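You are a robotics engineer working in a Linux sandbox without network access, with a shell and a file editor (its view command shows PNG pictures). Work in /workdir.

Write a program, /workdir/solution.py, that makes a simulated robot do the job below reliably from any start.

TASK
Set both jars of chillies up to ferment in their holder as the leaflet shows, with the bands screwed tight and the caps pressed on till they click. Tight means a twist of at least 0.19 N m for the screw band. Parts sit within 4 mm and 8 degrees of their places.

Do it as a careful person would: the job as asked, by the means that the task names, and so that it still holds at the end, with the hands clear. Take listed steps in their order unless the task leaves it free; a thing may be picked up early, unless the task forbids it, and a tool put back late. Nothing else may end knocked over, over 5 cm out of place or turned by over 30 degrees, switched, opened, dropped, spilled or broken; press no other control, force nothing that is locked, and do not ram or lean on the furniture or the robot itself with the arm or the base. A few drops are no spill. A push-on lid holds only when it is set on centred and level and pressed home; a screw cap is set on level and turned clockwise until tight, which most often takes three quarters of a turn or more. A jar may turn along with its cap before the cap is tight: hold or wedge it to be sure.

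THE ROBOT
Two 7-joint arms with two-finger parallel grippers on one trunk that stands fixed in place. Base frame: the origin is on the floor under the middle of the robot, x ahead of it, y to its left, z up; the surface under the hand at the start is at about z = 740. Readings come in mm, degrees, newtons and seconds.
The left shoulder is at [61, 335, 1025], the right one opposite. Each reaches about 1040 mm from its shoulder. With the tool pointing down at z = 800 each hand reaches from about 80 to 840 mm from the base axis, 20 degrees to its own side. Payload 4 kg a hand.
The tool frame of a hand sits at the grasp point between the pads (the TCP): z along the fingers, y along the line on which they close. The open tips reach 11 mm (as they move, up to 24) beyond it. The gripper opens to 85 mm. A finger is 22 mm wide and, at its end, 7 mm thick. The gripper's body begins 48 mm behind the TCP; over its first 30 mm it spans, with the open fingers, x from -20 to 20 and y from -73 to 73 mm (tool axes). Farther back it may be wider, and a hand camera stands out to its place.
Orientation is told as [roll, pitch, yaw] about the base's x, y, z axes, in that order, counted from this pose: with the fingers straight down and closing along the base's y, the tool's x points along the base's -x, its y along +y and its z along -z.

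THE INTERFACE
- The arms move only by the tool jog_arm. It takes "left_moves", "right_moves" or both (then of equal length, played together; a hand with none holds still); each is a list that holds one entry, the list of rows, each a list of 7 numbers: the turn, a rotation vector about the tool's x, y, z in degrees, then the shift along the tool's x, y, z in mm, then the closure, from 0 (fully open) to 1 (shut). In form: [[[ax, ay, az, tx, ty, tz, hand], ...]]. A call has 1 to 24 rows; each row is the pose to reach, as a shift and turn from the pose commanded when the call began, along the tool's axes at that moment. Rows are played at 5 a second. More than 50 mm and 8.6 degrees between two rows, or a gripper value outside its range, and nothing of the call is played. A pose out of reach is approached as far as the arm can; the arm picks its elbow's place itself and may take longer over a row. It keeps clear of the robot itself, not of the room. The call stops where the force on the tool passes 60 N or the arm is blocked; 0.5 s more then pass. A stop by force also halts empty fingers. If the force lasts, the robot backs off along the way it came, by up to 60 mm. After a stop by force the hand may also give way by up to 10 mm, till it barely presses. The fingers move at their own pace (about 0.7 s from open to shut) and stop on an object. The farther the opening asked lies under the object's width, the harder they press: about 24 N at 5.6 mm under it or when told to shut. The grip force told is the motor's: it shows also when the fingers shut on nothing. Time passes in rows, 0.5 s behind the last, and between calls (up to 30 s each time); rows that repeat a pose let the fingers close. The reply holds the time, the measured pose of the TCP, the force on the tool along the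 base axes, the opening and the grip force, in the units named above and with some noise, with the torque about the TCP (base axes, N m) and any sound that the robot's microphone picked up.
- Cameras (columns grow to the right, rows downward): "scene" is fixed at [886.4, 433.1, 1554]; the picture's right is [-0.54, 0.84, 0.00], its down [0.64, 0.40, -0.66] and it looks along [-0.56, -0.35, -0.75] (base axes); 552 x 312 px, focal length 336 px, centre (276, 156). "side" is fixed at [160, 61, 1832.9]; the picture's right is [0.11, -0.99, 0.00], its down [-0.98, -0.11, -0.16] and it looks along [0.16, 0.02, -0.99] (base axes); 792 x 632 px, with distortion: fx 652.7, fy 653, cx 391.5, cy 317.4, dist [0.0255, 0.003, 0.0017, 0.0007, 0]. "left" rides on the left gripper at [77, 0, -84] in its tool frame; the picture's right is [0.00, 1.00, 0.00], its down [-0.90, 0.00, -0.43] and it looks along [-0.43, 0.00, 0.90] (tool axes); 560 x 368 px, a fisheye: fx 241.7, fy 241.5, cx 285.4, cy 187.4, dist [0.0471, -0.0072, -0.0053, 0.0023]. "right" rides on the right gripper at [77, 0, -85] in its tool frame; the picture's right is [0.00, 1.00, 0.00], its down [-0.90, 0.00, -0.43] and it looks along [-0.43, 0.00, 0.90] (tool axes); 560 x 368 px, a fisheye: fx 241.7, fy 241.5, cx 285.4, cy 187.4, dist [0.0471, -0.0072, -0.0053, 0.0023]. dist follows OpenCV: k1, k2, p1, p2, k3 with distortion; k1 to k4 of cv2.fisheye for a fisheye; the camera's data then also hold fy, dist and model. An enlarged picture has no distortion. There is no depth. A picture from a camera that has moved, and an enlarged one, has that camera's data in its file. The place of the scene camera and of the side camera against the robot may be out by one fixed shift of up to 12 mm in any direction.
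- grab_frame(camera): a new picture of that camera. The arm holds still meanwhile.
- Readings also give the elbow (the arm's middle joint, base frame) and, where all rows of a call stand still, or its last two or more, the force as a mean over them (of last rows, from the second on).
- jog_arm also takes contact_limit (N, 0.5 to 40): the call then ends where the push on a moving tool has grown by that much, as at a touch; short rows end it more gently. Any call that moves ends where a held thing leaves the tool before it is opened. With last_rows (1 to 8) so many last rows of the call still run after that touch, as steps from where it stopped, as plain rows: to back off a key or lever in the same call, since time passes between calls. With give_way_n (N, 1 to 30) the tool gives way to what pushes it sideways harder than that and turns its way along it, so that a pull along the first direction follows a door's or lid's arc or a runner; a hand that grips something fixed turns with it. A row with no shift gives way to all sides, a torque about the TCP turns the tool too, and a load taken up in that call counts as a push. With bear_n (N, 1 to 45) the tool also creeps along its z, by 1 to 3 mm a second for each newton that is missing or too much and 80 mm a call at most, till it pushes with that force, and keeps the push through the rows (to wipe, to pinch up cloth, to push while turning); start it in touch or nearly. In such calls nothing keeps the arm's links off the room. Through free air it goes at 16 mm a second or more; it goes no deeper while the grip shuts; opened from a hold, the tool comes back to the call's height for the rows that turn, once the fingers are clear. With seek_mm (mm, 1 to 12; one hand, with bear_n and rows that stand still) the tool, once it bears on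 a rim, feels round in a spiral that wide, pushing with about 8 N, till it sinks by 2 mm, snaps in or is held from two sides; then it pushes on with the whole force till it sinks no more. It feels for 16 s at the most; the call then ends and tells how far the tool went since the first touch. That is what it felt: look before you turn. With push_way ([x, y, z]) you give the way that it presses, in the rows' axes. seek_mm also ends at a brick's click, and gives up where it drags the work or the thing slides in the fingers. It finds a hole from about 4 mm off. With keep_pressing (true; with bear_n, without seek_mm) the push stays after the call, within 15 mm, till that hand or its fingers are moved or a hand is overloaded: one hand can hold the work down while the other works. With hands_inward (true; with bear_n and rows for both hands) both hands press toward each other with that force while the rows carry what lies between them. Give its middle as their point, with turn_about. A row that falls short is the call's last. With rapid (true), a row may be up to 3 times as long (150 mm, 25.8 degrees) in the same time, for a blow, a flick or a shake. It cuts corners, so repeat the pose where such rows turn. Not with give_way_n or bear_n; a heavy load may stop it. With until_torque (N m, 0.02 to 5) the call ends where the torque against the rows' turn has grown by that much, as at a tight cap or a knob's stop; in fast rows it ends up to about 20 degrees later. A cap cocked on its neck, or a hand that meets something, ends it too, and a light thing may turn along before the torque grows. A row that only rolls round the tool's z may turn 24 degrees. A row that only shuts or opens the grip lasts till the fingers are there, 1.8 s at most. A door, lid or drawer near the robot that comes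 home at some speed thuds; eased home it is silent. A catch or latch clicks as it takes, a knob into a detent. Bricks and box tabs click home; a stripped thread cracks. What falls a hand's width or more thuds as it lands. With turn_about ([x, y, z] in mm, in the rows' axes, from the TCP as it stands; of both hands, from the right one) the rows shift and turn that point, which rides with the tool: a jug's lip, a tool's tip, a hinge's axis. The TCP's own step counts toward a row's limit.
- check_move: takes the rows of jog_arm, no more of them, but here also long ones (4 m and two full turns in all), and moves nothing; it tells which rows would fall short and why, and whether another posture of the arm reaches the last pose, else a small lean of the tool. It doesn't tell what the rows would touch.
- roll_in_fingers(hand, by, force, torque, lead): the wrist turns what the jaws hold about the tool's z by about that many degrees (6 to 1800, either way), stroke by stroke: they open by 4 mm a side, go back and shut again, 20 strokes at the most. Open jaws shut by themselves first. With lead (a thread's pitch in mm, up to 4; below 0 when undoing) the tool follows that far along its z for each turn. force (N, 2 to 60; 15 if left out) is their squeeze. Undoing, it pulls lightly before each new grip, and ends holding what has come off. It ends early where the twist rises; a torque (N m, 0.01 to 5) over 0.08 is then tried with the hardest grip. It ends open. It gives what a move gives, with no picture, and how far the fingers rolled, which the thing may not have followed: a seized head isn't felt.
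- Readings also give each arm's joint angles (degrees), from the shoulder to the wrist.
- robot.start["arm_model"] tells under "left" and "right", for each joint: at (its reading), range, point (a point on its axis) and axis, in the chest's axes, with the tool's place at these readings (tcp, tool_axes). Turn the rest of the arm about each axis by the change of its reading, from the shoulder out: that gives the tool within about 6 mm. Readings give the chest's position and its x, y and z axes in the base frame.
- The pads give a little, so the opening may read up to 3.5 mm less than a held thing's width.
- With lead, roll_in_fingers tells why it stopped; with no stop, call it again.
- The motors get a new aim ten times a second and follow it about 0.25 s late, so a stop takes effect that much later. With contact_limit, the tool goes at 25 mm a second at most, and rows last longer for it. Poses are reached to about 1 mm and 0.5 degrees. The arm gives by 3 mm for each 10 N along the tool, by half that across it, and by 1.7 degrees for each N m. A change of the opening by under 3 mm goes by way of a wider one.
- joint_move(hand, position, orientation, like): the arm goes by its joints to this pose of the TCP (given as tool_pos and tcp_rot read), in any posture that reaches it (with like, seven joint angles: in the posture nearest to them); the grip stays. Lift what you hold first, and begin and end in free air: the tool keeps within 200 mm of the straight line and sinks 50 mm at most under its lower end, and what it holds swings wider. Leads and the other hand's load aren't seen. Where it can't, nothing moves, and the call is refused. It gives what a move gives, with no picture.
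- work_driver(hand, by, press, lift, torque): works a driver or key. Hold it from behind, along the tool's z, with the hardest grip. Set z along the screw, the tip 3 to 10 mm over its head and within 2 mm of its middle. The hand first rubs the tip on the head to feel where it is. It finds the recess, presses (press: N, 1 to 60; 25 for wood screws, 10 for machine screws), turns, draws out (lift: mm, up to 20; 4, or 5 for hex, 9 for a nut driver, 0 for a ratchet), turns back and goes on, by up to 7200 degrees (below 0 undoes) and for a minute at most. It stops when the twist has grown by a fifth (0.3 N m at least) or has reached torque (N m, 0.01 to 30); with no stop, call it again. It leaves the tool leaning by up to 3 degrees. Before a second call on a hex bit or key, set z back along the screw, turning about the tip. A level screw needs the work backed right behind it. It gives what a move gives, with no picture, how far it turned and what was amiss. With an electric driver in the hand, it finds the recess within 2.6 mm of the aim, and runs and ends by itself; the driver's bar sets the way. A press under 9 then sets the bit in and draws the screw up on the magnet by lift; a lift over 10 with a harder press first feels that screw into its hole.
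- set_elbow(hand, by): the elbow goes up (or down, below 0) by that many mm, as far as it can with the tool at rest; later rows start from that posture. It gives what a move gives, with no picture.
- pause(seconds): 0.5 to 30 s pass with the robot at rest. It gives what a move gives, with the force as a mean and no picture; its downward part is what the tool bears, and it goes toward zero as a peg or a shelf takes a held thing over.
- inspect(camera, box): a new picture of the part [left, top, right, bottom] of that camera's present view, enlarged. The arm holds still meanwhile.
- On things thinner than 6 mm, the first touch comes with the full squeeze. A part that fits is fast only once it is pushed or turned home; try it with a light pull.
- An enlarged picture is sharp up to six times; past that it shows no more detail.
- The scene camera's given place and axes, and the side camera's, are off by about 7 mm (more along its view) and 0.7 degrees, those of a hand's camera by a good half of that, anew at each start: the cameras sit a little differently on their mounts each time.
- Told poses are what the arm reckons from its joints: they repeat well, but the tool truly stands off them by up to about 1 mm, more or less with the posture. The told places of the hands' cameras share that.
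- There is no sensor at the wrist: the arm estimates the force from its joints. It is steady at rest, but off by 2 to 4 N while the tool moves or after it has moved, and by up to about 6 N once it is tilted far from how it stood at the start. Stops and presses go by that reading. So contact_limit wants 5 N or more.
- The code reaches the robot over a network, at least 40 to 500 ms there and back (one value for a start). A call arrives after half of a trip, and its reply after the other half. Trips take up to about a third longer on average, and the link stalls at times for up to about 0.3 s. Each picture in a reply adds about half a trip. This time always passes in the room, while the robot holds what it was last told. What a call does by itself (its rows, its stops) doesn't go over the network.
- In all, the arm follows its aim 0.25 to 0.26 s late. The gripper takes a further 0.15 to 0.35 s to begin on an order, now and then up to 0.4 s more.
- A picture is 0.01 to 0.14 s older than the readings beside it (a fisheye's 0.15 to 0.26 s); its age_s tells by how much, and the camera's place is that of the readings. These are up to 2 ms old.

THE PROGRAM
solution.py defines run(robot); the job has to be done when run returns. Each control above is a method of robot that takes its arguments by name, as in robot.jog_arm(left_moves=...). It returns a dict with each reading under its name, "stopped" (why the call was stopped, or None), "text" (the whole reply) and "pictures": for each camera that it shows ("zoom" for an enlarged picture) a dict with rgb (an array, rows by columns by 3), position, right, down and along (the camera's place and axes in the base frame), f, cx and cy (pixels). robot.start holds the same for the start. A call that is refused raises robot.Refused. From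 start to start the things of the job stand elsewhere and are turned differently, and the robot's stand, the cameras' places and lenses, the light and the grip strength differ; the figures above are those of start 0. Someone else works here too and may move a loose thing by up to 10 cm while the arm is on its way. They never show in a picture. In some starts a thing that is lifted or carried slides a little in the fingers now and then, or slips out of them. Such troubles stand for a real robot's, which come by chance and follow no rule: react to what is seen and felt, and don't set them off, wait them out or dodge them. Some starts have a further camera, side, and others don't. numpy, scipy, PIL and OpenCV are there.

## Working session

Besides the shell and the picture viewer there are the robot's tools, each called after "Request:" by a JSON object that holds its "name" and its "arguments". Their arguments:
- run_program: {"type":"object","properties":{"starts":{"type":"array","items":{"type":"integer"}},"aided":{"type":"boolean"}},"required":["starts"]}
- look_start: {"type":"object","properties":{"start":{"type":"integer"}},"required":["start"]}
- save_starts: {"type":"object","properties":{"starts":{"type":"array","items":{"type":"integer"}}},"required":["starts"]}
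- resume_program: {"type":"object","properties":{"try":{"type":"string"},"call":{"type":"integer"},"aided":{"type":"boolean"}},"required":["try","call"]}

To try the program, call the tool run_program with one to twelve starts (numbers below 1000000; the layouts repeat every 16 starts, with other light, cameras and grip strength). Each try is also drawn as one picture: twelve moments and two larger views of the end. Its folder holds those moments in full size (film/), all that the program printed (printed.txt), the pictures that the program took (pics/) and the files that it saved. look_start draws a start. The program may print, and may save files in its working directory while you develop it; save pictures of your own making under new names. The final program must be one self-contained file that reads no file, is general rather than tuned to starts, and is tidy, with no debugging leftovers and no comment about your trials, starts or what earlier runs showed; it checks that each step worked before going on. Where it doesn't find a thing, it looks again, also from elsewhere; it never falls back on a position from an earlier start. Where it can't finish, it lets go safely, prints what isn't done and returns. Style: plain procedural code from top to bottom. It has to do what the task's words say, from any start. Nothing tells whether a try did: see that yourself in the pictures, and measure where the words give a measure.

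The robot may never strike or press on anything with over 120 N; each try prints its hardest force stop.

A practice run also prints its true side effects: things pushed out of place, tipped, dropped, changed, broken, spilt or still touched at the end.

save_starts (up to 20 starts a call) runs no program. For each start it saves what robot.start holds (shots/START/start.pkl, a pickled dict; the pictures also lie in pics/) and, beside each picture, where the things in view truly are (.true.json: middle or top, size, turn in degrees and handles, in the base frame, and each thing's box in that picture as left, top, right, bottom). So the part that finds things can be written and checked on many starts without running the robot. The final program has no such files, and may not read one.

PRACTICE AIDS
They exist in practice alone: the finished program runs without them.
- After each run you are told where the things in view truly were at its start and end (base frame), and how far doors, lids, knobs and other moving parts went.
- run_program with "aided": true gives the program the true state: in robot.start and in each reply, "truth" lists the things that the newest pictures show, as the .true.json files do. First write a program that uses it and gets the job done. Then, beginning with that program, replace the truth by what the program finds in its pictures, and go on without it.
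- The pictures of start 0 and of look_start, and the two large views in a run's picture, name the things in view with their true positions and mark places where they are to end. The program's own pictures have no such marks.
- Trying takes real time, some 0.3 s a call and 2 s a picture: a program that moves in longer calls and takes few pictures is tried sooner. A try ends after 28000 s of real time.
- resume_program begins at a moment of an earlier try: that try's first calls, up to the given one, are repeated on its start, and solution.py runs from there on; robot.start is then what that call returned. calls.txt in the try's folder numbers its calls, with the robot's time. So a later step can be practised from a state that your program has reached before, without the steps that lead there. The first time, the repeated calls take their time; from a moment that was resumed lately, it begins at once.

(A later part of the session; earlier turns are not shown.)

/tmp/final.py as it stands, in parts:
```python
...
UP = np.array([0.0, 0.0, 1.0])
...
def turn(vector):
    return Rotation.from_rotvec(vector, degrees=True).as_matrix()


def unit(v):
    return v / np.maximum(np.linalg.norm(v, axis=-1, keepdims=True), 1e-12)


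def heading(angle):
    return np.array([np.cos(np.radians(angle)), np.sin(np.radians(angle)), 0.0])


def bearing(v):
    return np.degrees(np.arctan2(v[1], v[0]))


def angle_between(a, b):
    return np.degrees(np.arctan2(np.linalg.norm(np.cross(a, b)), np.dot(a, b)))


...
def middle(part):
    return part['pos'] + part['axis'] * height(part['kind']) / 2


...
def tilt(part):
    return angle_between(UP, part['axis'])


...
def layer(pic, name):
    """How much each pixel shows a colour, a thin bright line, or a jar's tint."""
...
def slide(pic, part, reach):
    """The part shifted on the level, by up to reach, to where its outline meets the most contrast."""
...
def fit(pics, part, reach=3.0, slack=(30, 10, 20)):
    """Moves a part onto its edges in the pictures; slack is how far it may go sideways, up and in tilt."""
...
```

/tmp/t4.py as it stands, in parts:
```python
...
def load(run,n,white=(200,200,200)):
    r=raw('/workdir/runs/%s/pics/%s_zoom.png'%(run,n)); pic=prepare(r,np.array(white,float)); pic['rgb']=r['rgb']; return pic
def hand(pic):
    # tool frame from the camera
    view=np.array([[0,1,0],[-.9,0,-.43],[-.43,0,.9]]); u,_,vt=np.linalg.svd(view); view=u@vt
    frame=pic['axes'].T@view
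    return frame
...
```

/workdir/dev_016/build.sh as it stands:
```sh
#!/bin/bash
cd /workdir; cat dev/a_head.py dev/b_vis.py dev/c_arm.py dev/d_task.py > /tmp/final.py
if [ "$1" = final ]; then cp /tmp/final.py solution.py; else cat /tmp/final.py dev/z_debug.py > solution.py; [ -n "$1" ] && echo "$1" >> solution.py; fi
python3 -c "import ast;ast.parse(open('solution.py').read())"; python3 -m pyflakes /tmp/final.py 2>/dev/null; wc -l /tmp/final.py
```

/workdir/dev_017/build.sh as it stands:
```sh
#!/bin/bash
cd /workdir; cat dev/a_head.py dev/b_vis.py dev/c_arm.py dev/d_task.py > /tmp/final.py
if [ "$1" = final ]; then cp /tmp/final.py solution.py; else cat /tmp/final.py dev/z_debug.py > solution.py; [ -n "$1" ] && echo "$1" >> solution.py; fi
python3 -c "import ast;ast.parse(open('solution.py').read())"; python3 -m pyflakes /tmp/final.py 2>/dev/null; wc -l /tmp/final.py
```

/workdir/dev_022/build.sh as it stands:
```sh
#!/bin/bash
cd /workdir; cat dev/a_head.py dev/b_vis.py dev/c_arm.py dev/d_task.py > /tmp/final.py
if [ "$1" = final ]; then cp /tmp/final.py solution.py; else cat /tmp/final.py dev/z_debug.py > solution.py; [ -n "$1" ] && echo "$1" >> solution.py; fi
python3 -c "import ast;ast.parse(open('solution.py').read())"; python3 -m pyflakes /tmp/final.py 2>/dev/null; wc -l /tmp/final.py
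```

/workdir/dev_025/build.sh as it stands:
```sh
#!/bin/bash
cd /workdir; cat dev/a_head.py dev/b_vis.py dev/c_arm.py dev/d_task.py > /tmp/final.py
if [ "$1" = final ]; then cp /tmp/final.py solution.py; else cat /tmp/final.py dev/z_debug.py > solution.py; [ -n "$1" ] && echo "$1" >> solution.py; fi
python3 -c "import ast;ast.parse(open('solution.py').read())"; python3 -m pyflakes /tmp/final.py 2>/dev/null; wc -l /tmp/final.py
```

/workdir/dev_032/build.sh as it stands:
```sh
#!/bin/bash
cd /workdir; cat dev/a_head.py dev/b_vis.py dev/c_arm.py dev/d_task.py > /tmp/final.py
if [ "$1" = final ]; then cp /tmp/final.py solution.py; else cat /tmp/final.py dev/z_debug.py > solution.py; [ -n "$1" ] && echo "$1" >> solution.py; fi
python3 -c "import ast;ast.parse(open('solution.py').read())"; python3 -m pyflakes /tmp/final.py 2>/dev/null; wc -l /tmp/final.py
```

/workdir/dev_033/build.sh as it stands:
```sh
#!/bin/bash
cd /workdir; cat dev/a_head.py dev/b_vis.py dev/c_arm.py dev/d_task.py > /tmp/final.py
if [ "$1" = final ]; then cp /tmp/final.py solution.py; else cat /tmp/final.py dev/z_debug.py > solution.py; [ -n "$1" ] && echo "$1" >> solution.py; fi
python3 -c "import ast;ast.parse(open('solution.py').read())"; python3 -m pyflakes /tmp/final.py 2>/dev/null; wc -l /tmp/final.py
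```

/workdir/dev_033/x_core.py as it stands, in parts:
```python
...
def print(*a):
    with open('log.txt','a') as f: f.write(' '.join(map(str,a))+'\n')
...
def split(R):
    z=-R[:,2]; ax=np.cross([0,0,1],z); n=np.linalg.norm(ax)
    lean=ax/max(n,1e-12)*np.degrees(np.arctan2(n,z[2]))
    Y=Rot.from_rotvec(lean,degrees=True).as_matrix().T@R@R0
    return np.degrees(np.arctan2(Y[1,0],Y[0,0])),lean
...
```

View /tmp/m2.png

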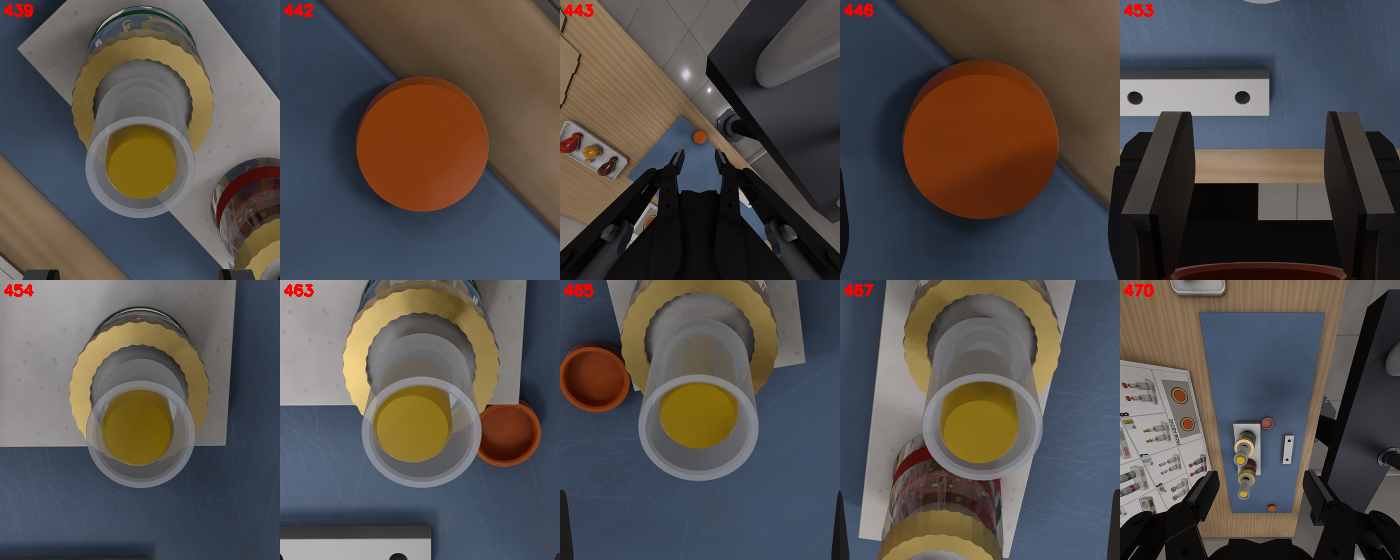

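View /tmp/m1.png

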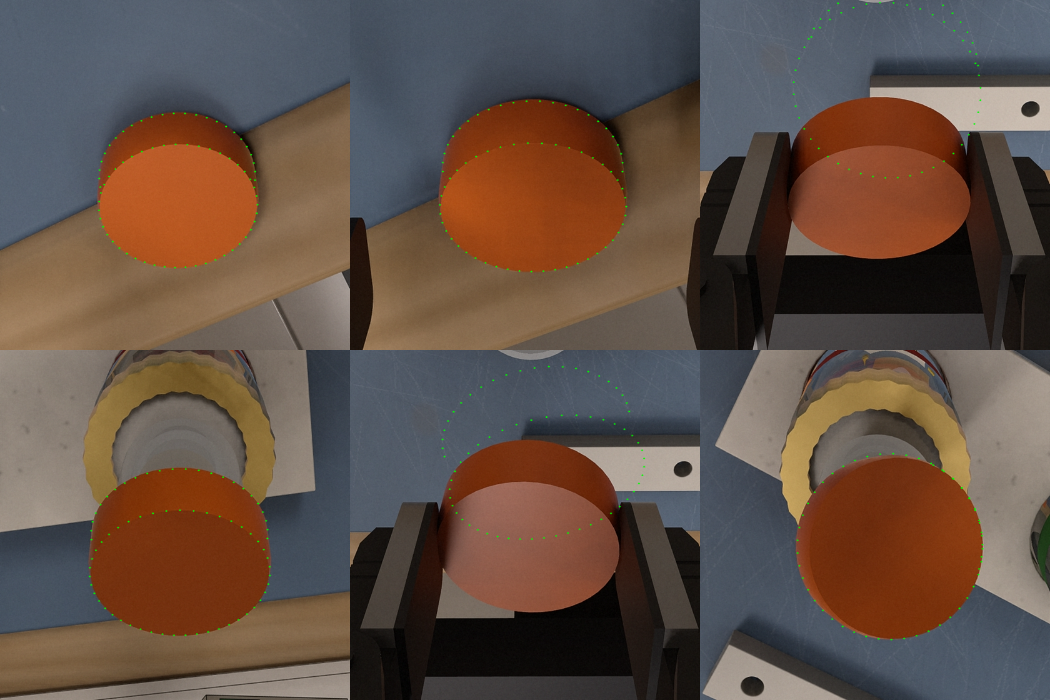

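```bash
cd /workdir && sed -n '386,405p' runs/043_start215/calls.txt | awk '{printf "%s:%s:%s  ", $1,$2,substr($4,1,4)} END{print ""}'; cat > /tmp/t5.py <<'E'
exec(open('/tmp/t4.py').read().split('ims=[]')[0])
def allfits(pic,c,tilts=(0,12,24)):
    G=[]
    for t in tilts:
        for w in range(0,360,60)[:6 if t else 1]:
            ax=turn(t*heading(w))@UP; g=dict(kind='cap',pos=np.array(c)-6*ax,axis=ax); G.append(fit([pic],slide(pic,g,9),4))
    G.sort(key=lambda g:-g['edges']); out=[]
    for g in G:
        if all(angle_between(g['axis'],o['axis'])>4 for o in out): out.append(g)
    return out
def centre_ray(pic,L):
    m=layer(pic,'orange')>0; ys,xs=np.nonzero(m); uv=np.array([np.median(xs),np.median(ys)])
    return pic['eye']+unit(np.r_[(uv-pic['centre'])/pic['f'],1]@pic['axes'])*L
if __name__=='__main__':
  for run,n,L in (('043_start209','474',125),('043_start209','506',125),('043_start215','442',200),('043_start215','446',140)):
    pic=load(run,n,(215,200,175)); out=allfits(pic,centre_ray(pic,L)); F=hand(pic); tcp=pic['eye']-F@[77,0,-84.5]
    print(run,n,'tcp',tcp,'z',F[:,2],'x',F[:,0])
    for g in out[:3]: print('    %.2f'%g['edges'],middle(g),'t%.0f b%.0f'%(tilt(g),bearing(g['axis'])),'tool foot',(g['pos']-tcp)@F,np.degrees(g['axis']@F)[:2])
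E
python3 /tmp/t5.py; python3 - <<'E'
import cv2,numpy as np
d='/workdir/runs/043_start215/pics/'
cv2.imwrite('/tmp/m.png',np.hstack([cv2.resize(cv2.imread(d+n+'_zoom.png'),(460,460)) for n in ('446','453','443')]))
E
ls runs/043_start215/film; cat runs/043_start215/pics/453_zoom.json | tr -d ' \n'
```

```text
386:676.3:jog_  387:678.7:jog_  388:680.2:jog_  389:681.6:jog_  390:683.6:jog_  391:683.9:insp  392:684.6:chec  393:688.2:jog_  394:688.5:insp  395:689.0:insp  396:689.7:chec  397:691.5:jog_  398:691.7:insp  399:693.9:jog_  400:696.2:jog_  401:697.4:jog_  402:703.0:jog_  403:704.3:jog_  404:704.6:insp  405:705.3:insp  
043_start209 474 tcp [484.52  65.36 998.93] z [ 0.01 -0.   -1.  ] x [ 1.   -0.    0.01]
    0.94 [480.44  65.01 981.11] t14 b-176 tool foot [-2.83  0.24 23.63] [-13.03   0.95]
    0.67 [485.71  64.46 981.93] t5 b24 tool foot [ 0.53  1.1  22.97] [ 5.29 -2.09]
    0.67 [483.97  64.96 979.95] t8 b-23 tool foot [-1.44  0.07 24.92] [7.34 2.99]
043_start209 506 tcp [ 485.45   66.19 1007.44] z [-0. -0. -1.] x [ 1. -0. -0.]
    0.97 [484.54  65.91 985.62] t9 b158 tool foot [ 0.06  0.61 27.74] [-8.88 -3.41]
    0.69 [489.27  64.4  986.49] t12 b48 tool foot [ 3.06  2.64 26.82] [ 7.67 -8.54]
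    0.68 [486.76  65.76 984.  ] t14 b5 tool foot [-0.07  0.52 29.26] [13.6  -1.17]
043_start215 442 tcp [ 329.12 -324.28  858.27] z [-0.12 -0.12 -0.99] x [-0.7  -0.7   0.17]
    0.98 [ 317.85 -336.18  764.46] t16 b-128 tool foot [ -2.52  -0.08 100.64] [24.89 -1.94]
    0.97 [ 317.54 -336.68  764.59] t9 b-136 tool foot [ -1.26  -0.42 100.88] [18.53  0.01]
    0.95 [ 318.52 -335.74  760.46] t1 b60 tool foot [ -2.29  -0.46 104.96] [8.89 0.15]
043_start215 446 tcp [ 325.1  -328.77  800.17] z [-0.12 -0.12 -0.99] x [-0.7  -0.7   0.17]
    0.97 [ 318.39 -335.66  761.4 ] t1 b45 tool foot [ 1.91 -0.06 45.76] [ 8.89 -0.07]
    0.91 [ 317.41 -336.25  763.92] t25 b-125 tool foot [ 0.97  0.66 42.48] [32.4 -4.4]
    0.91 [ 317.77 -336.69  764.07] t25 b-144 tool foot [ 1.02 -0.77 42.32] [32.71  3.9 ]
00_0s.png
01_46s.png
02_86s.png
03_125s.png
04_178s.png
05_252s.png
06_386s.png
07_538s.png
08_704s.png
09_824s.png
10_964s.png
11_1085s.png
{"position":[562.3,-95.6,1086.0],"right":[-0.0049,-1.0,-0.0038],"down":[-0.9013,0.0027,0.4332],"along":[-0.4331,0.0055,-0.9013],"f":987.5,"cx":283.9,"cy":102.1,"age_s":0.189}
```

View /tmp/m.png

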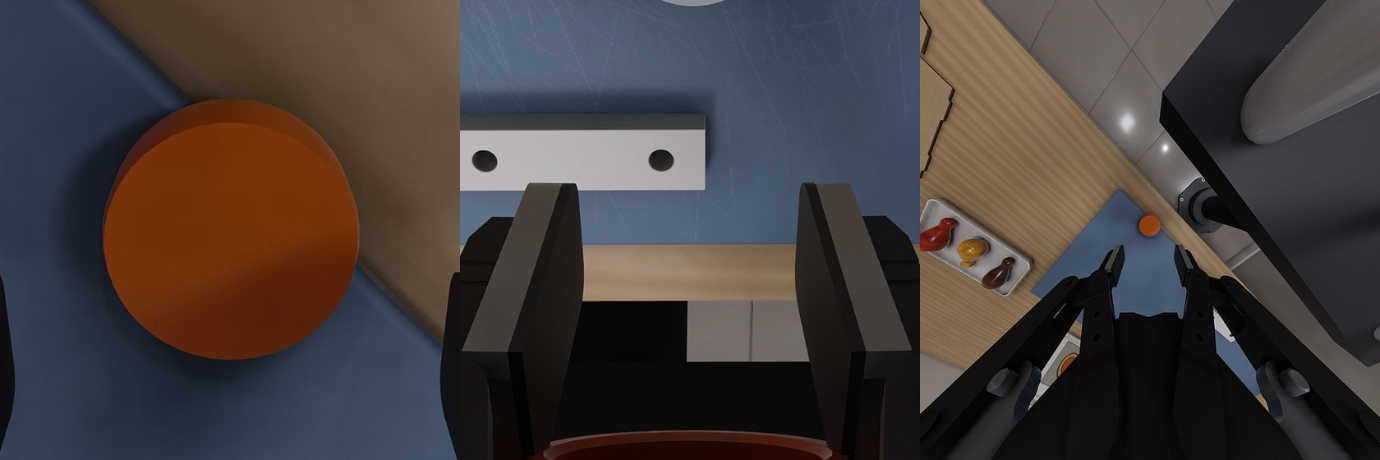

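```bash
cd /workdir && cat > /tmp/t6.py <<'E'
__name__='x'
exec(open('/tmp/t5.py').read())
for run,n,L in (('043_start209','465',205),('043_start209','469',150),('043_start209','497',200),('043_start209','501',150),('043_start209','529',200),('043_start209','543',150)):
    pic=load(run,n,(215,200,175)); out=allfits(pic,centre_ray(pic,L)); F=hand(pic); tcp=pic['eye']-F@[77,0,-84.5]
    print(run,n,'tcp',tcp,'z',F[:,2],'x',F[:,0])
    for g in out[:3]: print('    %.2f'%g['edges'],middle(g),'t%.0f b%.0f'%(tilt(g),bearing(g['axis'])),'tool foot',(g['pos']-tcp)@F,np.degrees(g['axis']@F)[:2])
E
python3 /tmp/t6.py; sed -n '236,300p' dev/b_vis.py
```

```text
043_start209 465 tcp [286.57 129.22 858.14] z [ 0.26  0.11 -0.96] x [ 0.85 -0.5   0.18]
    0.99 [303.71 139.82 755.11] t27 b178 tool foot [ -7.64   6.2  110.25] [-13.44  -0.29]
    0.73 [304.44 138.58 757.26] t14 b-58 tool foot [ -9.73   7.02 107.92] [22.03 -5.68]
    0.71 [304.28 140.21 753.04] t14 b2 tool foot [-11.33   8.03 111.81] [ 21.07 -18.96]
043_start209 469 tcp [295.72 134.26 797.97] z [ 0.27  0.11 -0.96] x [ 0.84 -0.5   0.18]
    0.99 [303.49 140.02 755.26] t27 b179 tool foot [-2.63  1.05 49.43] [-13.05   0.04]
    0.78 [304.08 139.04 755.99] t20 b-43 tool foot [-5.88  2.21 48.09] [28.69 -7.15]
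    0.71 [303.97 139.36 755.78] t16 b-57 tool foot [-5.65  1.81 48.6 ] [23.76 -5.09]
043_start209 497 tcp [ 540.19   46.91 1007.69] z [-0.2   0.23 -0.95] x [-0.54 -0.84 -0.09]
    0.98 [524.65  67.21 933.56] t21 b-4 tool foot [-0.39  1.71 84.17] [-14.91  -2.28]
    0.59 [524.04  69.24 929.99] t25 b-131 tool foot [-5.07 -0.02 87.65] [19.66 18.85]
    0.59 [528.64  83.73 916.27] t28 b18 tool foot [-13.72   1.71 103.23] [-25.5   -2.28]
043_start209 501 tcp [537.03  59.38 981.25] z [-0.23  0.11 -0.97] x [-0.62 -0.78  0.06]
    0.97 [524.88  67.27 933.84] t21 b-2 tool foot [-0.5   2.59 55.42] [-8.94 -2.9 ]
    0.76 [524.06  66.16 935.18] t31 b-90 tool foot [-2.72  3.19 53.57] [26.06 -6.13]
    0.75 [524.49  66.04 934.46] t25 b-106 tool foot [-2.84  1.6  54.22] [25.29  3.59]
043_start209 529 tcp [ 514.88   46.87 1010.09] z [-0.22 -0.04 -0.97] x [ 0.13  0.99 -0.07]
    0.47 [526.02  47.85 901.83] t24 b88 tool foot [  7.76  35.49 108.35] [ 19.78 -13.7 ]
    0.45 [525.94  43.28 891.69] t20 b88 tool foot [  4.32  38.24 118.56] [ 15.88 -13.6 ]
    0.45 [519.37  52.62 910.17] t24 b63 tool foot [ 11.19  25.59 101.76] [18.38 -4.16]
043_start209 543 tcp [523.3   63.72 983.61] z [-0.  0. -1.] x [-0.35  0.94  0.  ]
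    0.95 [527.79  61.49 930.56] t24 b-13 tool foot [-2.37  1.35 58.52] [-12.87  19.72]
    0.58 [527.52  61.49 931.43] t30 b101 tool foot [-6.63  2.66 57.34] [28.7   4.83]
    0.55 [523.99  67.37 936.21] t13 b27 tool foot [ 2.97  0.62 53.25] [ 1.43 12.36]
        outside = board[:, :2] @ spot[:2] - board[:, 2]
        ways = [np.r_[edge[:2], 0] for edge, d in zip(board, outside) if -15 < d < radius(kind) + 15]
        ways += [unit(sum(ways))] if len(ways) > 1 else []
        tilts = (11, 17) if 'jar' in kind else (13, 21, 29)
        axes += [unit(UP + way * np.tan(np.radians(t))) for way in ways for t in tilts]
    return [dict(kind=kind, pos=spot - axis * (SHAPES[kind]['spot'][3] if axis[2] else height(kind) / 2), axis=axis)
            for axis in axes]


def fit_on_ground(pic, world, guess):
    """The fit of a part that rests on the ground near the guess; it counts less if it floats, and not in the holder."""
    board, tipped = world['board'], tilt(guess) > 4
    part = settled(board, slide(pic, settled(board, guess, pic['eye']), 12), pic['eye'])
    part = fit([pic], part, 3, (30, 3, 8 if tipped else 3))
    part['score'] -= min(.15, .025 * max(0, abs(hover_gap(board, part)) - 2)) + .03 * tipped
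    part['score'] *= off_holder(world['holder'], surface(part), -7).all()
    return part


def best_of(parts):
    return max(parts, key=lambda part: part['score'])


def open_ground(world, grid):
    """Where loose parts can be: on or beside the board, but not on the holder or the leaflet."""
    board, leaflet = world['board'], world['leaflet']
    allowed = ((grid[..., :2] @ board[:, :2].T - board[:, 2]).max(-1) < 150) & off_holder(world['holder'], grid, 0)
    if leaflet:
        depth, across_it = grid @ heading(leaflet['way']), grid @ heading(leaflet['way'] + 90)
        allowed &= (depth < leaflet['foot']) | (across_it < leaflet['ends'][0]) | (across_it > leaflet['ends'][1])
    return allowed


def detect(pic, world, kind, grid, lying=False):
    """Whatever looks like a part of this kind on the ground, either standing or lying."""
    face, allowed = ('pale', 0, 13, 16) if lying else SHAPES[kind]['spot'], open_ground(world, grid)
    if lying and kind in OVERTURNED:
        face = ('pale', 0, 19, 21)
        allowed &= cKDTree(world['fixtures'][:, :2]).query(grid[..., :2], distance_upper_bound=15)[0] > 15
    return [best_of([fit_on_ground(pic, world, guess) for guess in resting_poses(world['board'], kind, spot, lying)])
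            for spot in face_spots(pic, face, grid, allowed)]


def distance(a, b):
    return np.linalg.norm((middle(a) - middle(b))[:2])


def overlap(a, b):
    return distance(a, b) < max(.7 * (radius(a['kind']) + radius(b['kind'])), 21)


def beside(points, part, margin):
    """Which points lie, seen from above, at least this far from the part."""
    return cKDTree(surface(part)[:, :2]).query(points[..., :2], distance_upper_bound=margin)[0] > margin


# ---------------------------------------------------------------- holder, board and leaflet

def disc(size):
    return cv2.getStructuringElement(cv2.MORPH_ELLIPSE, (size, size))


def regions(mask, grid):
    """The contours (x, y) of a mask's regions, largest first."""
    contours = cv2.findContours(mask.astype(np.uint8), cv2.RETR_EXTERNAL, cv2.CHAIN_APPROX_NONE)[0]
```

```bash
cd /workdir && dev/build.sh; sed -n '80,140p' dev/z_debug.py | cut -c1-220
```

```text
1638 /tmp/final.py
        _log('  ROLL', k['bear_n'], y.get('jar'), y.get('and'), 'rel', (y.get('and', 0) - y.get('jar', 0)) % 360, 'Tz', r[arm['side'] + '_wrist_torque'][2], r['stopped'] or '')
_wrap('roll', _rl)
_wrap('tighten', lambda r, dt, arm, band: (_log('  TIGHT', r), _yaws(arm, band)), _yaws)
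def _save(arms, world, stack, kind):
    _log('=====', stack['jar'], kind)
    _pk.dump(([{k: v for k, v in a.items() if k != 'robot'} for a in arms], world), open('state_%d.pkl' % _D['calls'], 'wb'))
_wrap('add_part', None, _save)
def _topple(arms, world, part):
    global grasp_options, measure_held
    real, kind = (grasp_options, measure_held), part['kind']
    def opts(arm, part):
        w, level = SHAPES[kind]['grip']
        for spin in range(0, 360, 15):
            for P in (-40, 40):
                frame = turn(lean_to(part['axis'])) @ turn(spin * UP) @ DOWN @ turn([0, P, 0])
                pos = part['pos'] + 19.5 * part['axis'] - (fingertip(w) - 2) * frame[:, 2]
                pose = pose_from(pos, frame, easy_yaw(arm, pos))
                if frame[2, 0] < 0 and abs(pose[3] - easy_yaw(arm, pos)) < 120: yield .002 * abs(pose[3] - arm['goal'][3]), pose
    grasp_options, measure_held = opts, lambda arm: None
    arm = ranked_arms(arms, part, part['pos'])[0]
    try:
        make_way(arms, arm); take(arm, world, part)
        held = arm['held']; axis = np.array([-np.sign(held['axis'][0]) * np.sin(np.radians(70)), 0, -np.cos(np.radians(70))])
        arm['held'] = dict(held, axis=axis, pos=held['pos'] + 7 * held['axis'] - 24 * axis)
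        set_down(arm, world, part['pos']); _log('TOPPLED', kind)
    except Mishap as e: _log('TOPPLE FAILED', e); recover(arm, world)
    grasp_options, measure_held = real
def _maybe_topple(arms, world, stack, kind):
    if kind in _TOPPLE:
        _TOPPLE.remove(kind)
        for part in of_kind(world['loose'], kind): _topple(arms, world, part)
    if kind == 'band' and _STOP: raise SystemExit
_wrap('add_part', None, _maybe_topple)
_TOPPLE, _STOP = [], False
_run = run
def run(robot):
    robot = _Rob(robot)
    try:
        if _RESUME:
            arms, world = _pk.load(open(_RESUME[0], 'rb')); _D['world'] = world
            for a in arms: a['robot'] = robot; a.setdefault('adrift', True); a.setdefault('clicked', False); a.setdefault('grasp', a['pose']); a.setdefault('joints', [0] * 7)
            for a in arms:
                if len(_RESUME) > 2: note(a, robot.start, _RESUME[2].get(a['side'], a['pose'][3])); a['goal'] = a['pose']; a['parked'] = False
            world.setdefault('failed', []); [(s.setdefault('undone', []), s.setdefault('clicked', False)) for s in world['stacks']]
            for side, kind in _RESUME[1]:
                stack = [s for s in world['stacks'] if s['jar'][0] == side][0]
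                arm = add_part(arms, world, stack, kind)
                if kind == 'band': close_band(arm, world, stack)
        else: _run(robot)
    except SystemExit: pass
    except Exception: print(_tb.format_exc())
_RESUME = _ONLY_SURVEY = _SPY = None
```

Request:
{"name": "run_program", "arguments": {"starts": [209,215], "aided": true}}

```text
start 209: the program ran to its end; ended at 742 s after 451 calls; force stops 0; side effects: none; picture: runs/044_start209/film.png
truly, at the start (base frame, mm): red chilli jar middle [363.0, 358.0, 800.0], turned -66.0 degrees; pickling weight middle [544.0, 380.0, 763.0], turned 59.0 degrees; grommet lid middle [413.0, 102.0, 762.0], turned 111.0 degrees; airlock cup middle [342.0, 201.0, 783.0], turned -3.0 degrees; airlock bell middle [581.0, 147.0, 768.0], turned -137.0 degrees; green chilli jar middle [469.0, -282.0, 800.0], turned 54.0 degrees; pickling weight middle [575.0, -325.0, 763.0], turned -177.0 degrees; grommet lid middle [288.0, -282.0, 754.0], turned 114.0 degrees; airlock cup middle [285.0, -68.0, 773.0], turned -34.0 degrees; airlock bell middle [544.0, -122.0, 768.0], turned -109.0 degrees; screw band middle [507.0, 287.0, 758.0], turned 104.0 degrees; airlock cap middle [305.0, 139.0, 754.0], turned -61.0 degrees; screw band middle [648.0, -308.0, 754.0], turned -79.0 degrees; airlock cap middle [395.0, -198.0, 756.0], turned -56.0 degrees; jar holder middle [520.0, 10.0, 765.0], turned -90.0 degrees; blue prep board middle [470.0, 10.0, 753.0], turned -90.0 degrees
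truly, at the end (base frame, mm): red chilli jar middle [519.0, 65.0, 812.0], turned -165.0 degrees; pickling weight middle [520.0, 66.0, 845.0], turned 48.0 degrees; grommet lid middle [520.0, 65.0, 868.0], turned 87.0 degrees; airlock cup middle [520.0, 65.0, 898.0], turned 13.0 degrees; airlock bell middle [520.0, 65.0, 910.0], turned -168.0 degrees; green chilli jar middle [521.0, -45.0, 812.0], turned 126.0 degrees; pickling weight middle [520.0, -45.0, 845.0], turned 167.0 degrees; grommet lid middle [520.0, -46.0, 868.0], turned -115.0 degrees; airlock cup middle [520.0, -45.0, 898.0], turned -64.0 degrees; airlock bell middle [521.0, -45.0, 910.0], turned -32.0 degrees; screw band middle [519.0, 65.0, 860.0], turned -117.0 degrees; airlock cap middle [520.0, 65.0, 928.0], turned 82.0 degrees; screw band middle [521.0, -45.0, 860.0], turned 30.0 degrees; airlock cap middle [520.0, -45.0, 928.0], turned -56.0 degrees; yellow drumette middle [620.0, -499.0, 759.0], turned -2.0 degrees; brown drumette middle [620.0, -438.0, 758.0], turned -176.0 degrees
[451] Both jars are set up.

start 215: the program ran to its end; ended at 789 s after 459 calls; force stops 0; side effects: none; picture: runs/044_start215/film.png
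truly, at the start (base frame, mm): red chilli jar middle [286.0, 260.0, 795.0], turned 72.0 degrees; pickling weight middle [386.0, 132.0, 763.0], turned 163.0 degrees; grommet lid middle [523.0, 336.0, 762.0], turned 1.0 degrees; airlock cup middle [616.0, 45.0, 783.0], turned -19.0 degrees; airlock bell middle [328.0, -148.0, 768.0], turned -27.0 degrees; green chilli jar middle [546.0, -395.0, 800.0], turned -146.0 degrees; pickling weight middle [429.0, -74.0, 763.0], turned -9.0 degrees; grommet lid middle [574.0, -282.0, 762.0], turned 162.0 degrees; airlock cup middle [313.0, 69.0, 783.0], turned -57.0 degrees; airlock bell middle [312.0, -272.0, 768.0], turned 12.0 degrees; screw band middle [560.0, 243.0, 758.0], turned 116.0 degrees; airlock cap middle [419.0, 287.0, 756.0], turned -154.0 degrees; screw band middle [391.0, -260.0, 758.0], turned -78.0 degrees; airlock cap middle [318.0, -335.0, 756.0], turned -70.0 degrees; jar holder middle [520.0, -40.0, 765.0], turned -90.0 degrees; blue prep board middle [470.0, -40.0, 753.0], turned -90.0 degrees
truly, at the end (base frame, mm): red chilli jar middle [520.0, 15.0, 812.0], turned -82.0 degrees; pickling weight middle [520.0, 14.0, 845.0], turned -54.0 degrees; grommet lid middle [521.0, 15.0, 868.0], turned -6.0 degrees; airlock cup middle [520.0, -95.0, 898.0], turned 86.0 degrees; airlock bell middle [521.0, 16.0, 910.0], turned -103.0 degrees; green chilli jar middle [520.0, -94.0, 812.0], turned -60.0 degrees; pickling weight middle [520.0, -94.0, 845.0], turned 49.0 degrees; grommet lid middle [520.0, -95.0, 868.0], turned 157.0 degrees; airlock cup middle [521.0, 15.0, 898.0], turned -57.0 degrees; airlock bell middle [520.0, -94.0, 910.0], turned -178.0 degrees; screw band middle [520.0, 15.0,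 860.0], turned -105.0 degrees; airlock cap middle [521.0, 15.0, 928.0], turned -129.0 degrees; screw band middle [520.0, -94.0, 860.0], turned 67.0 degrees; airlock cap middle [520.0, -95.0, 928.0], turned 165.0 degrees; yellow drumette middle [620.0, -549.0, 759.0], turned -2.0 degrees; brown drumette middle [620.0, -488.0, 758.0], turned -176.0 degrees
[360] red jar: the fingers did not close on the bell
[366] red jar: the bell is not where it was
[459] Both jars are set up.
```

```bash
cd /workdir && dev/build.sh final && diff solution.py runs/043_start220/solution.py && echo SAME && wc -l solution.py
```

```text
1638 /tmp/final.py
SAME
1638 solution.py
```

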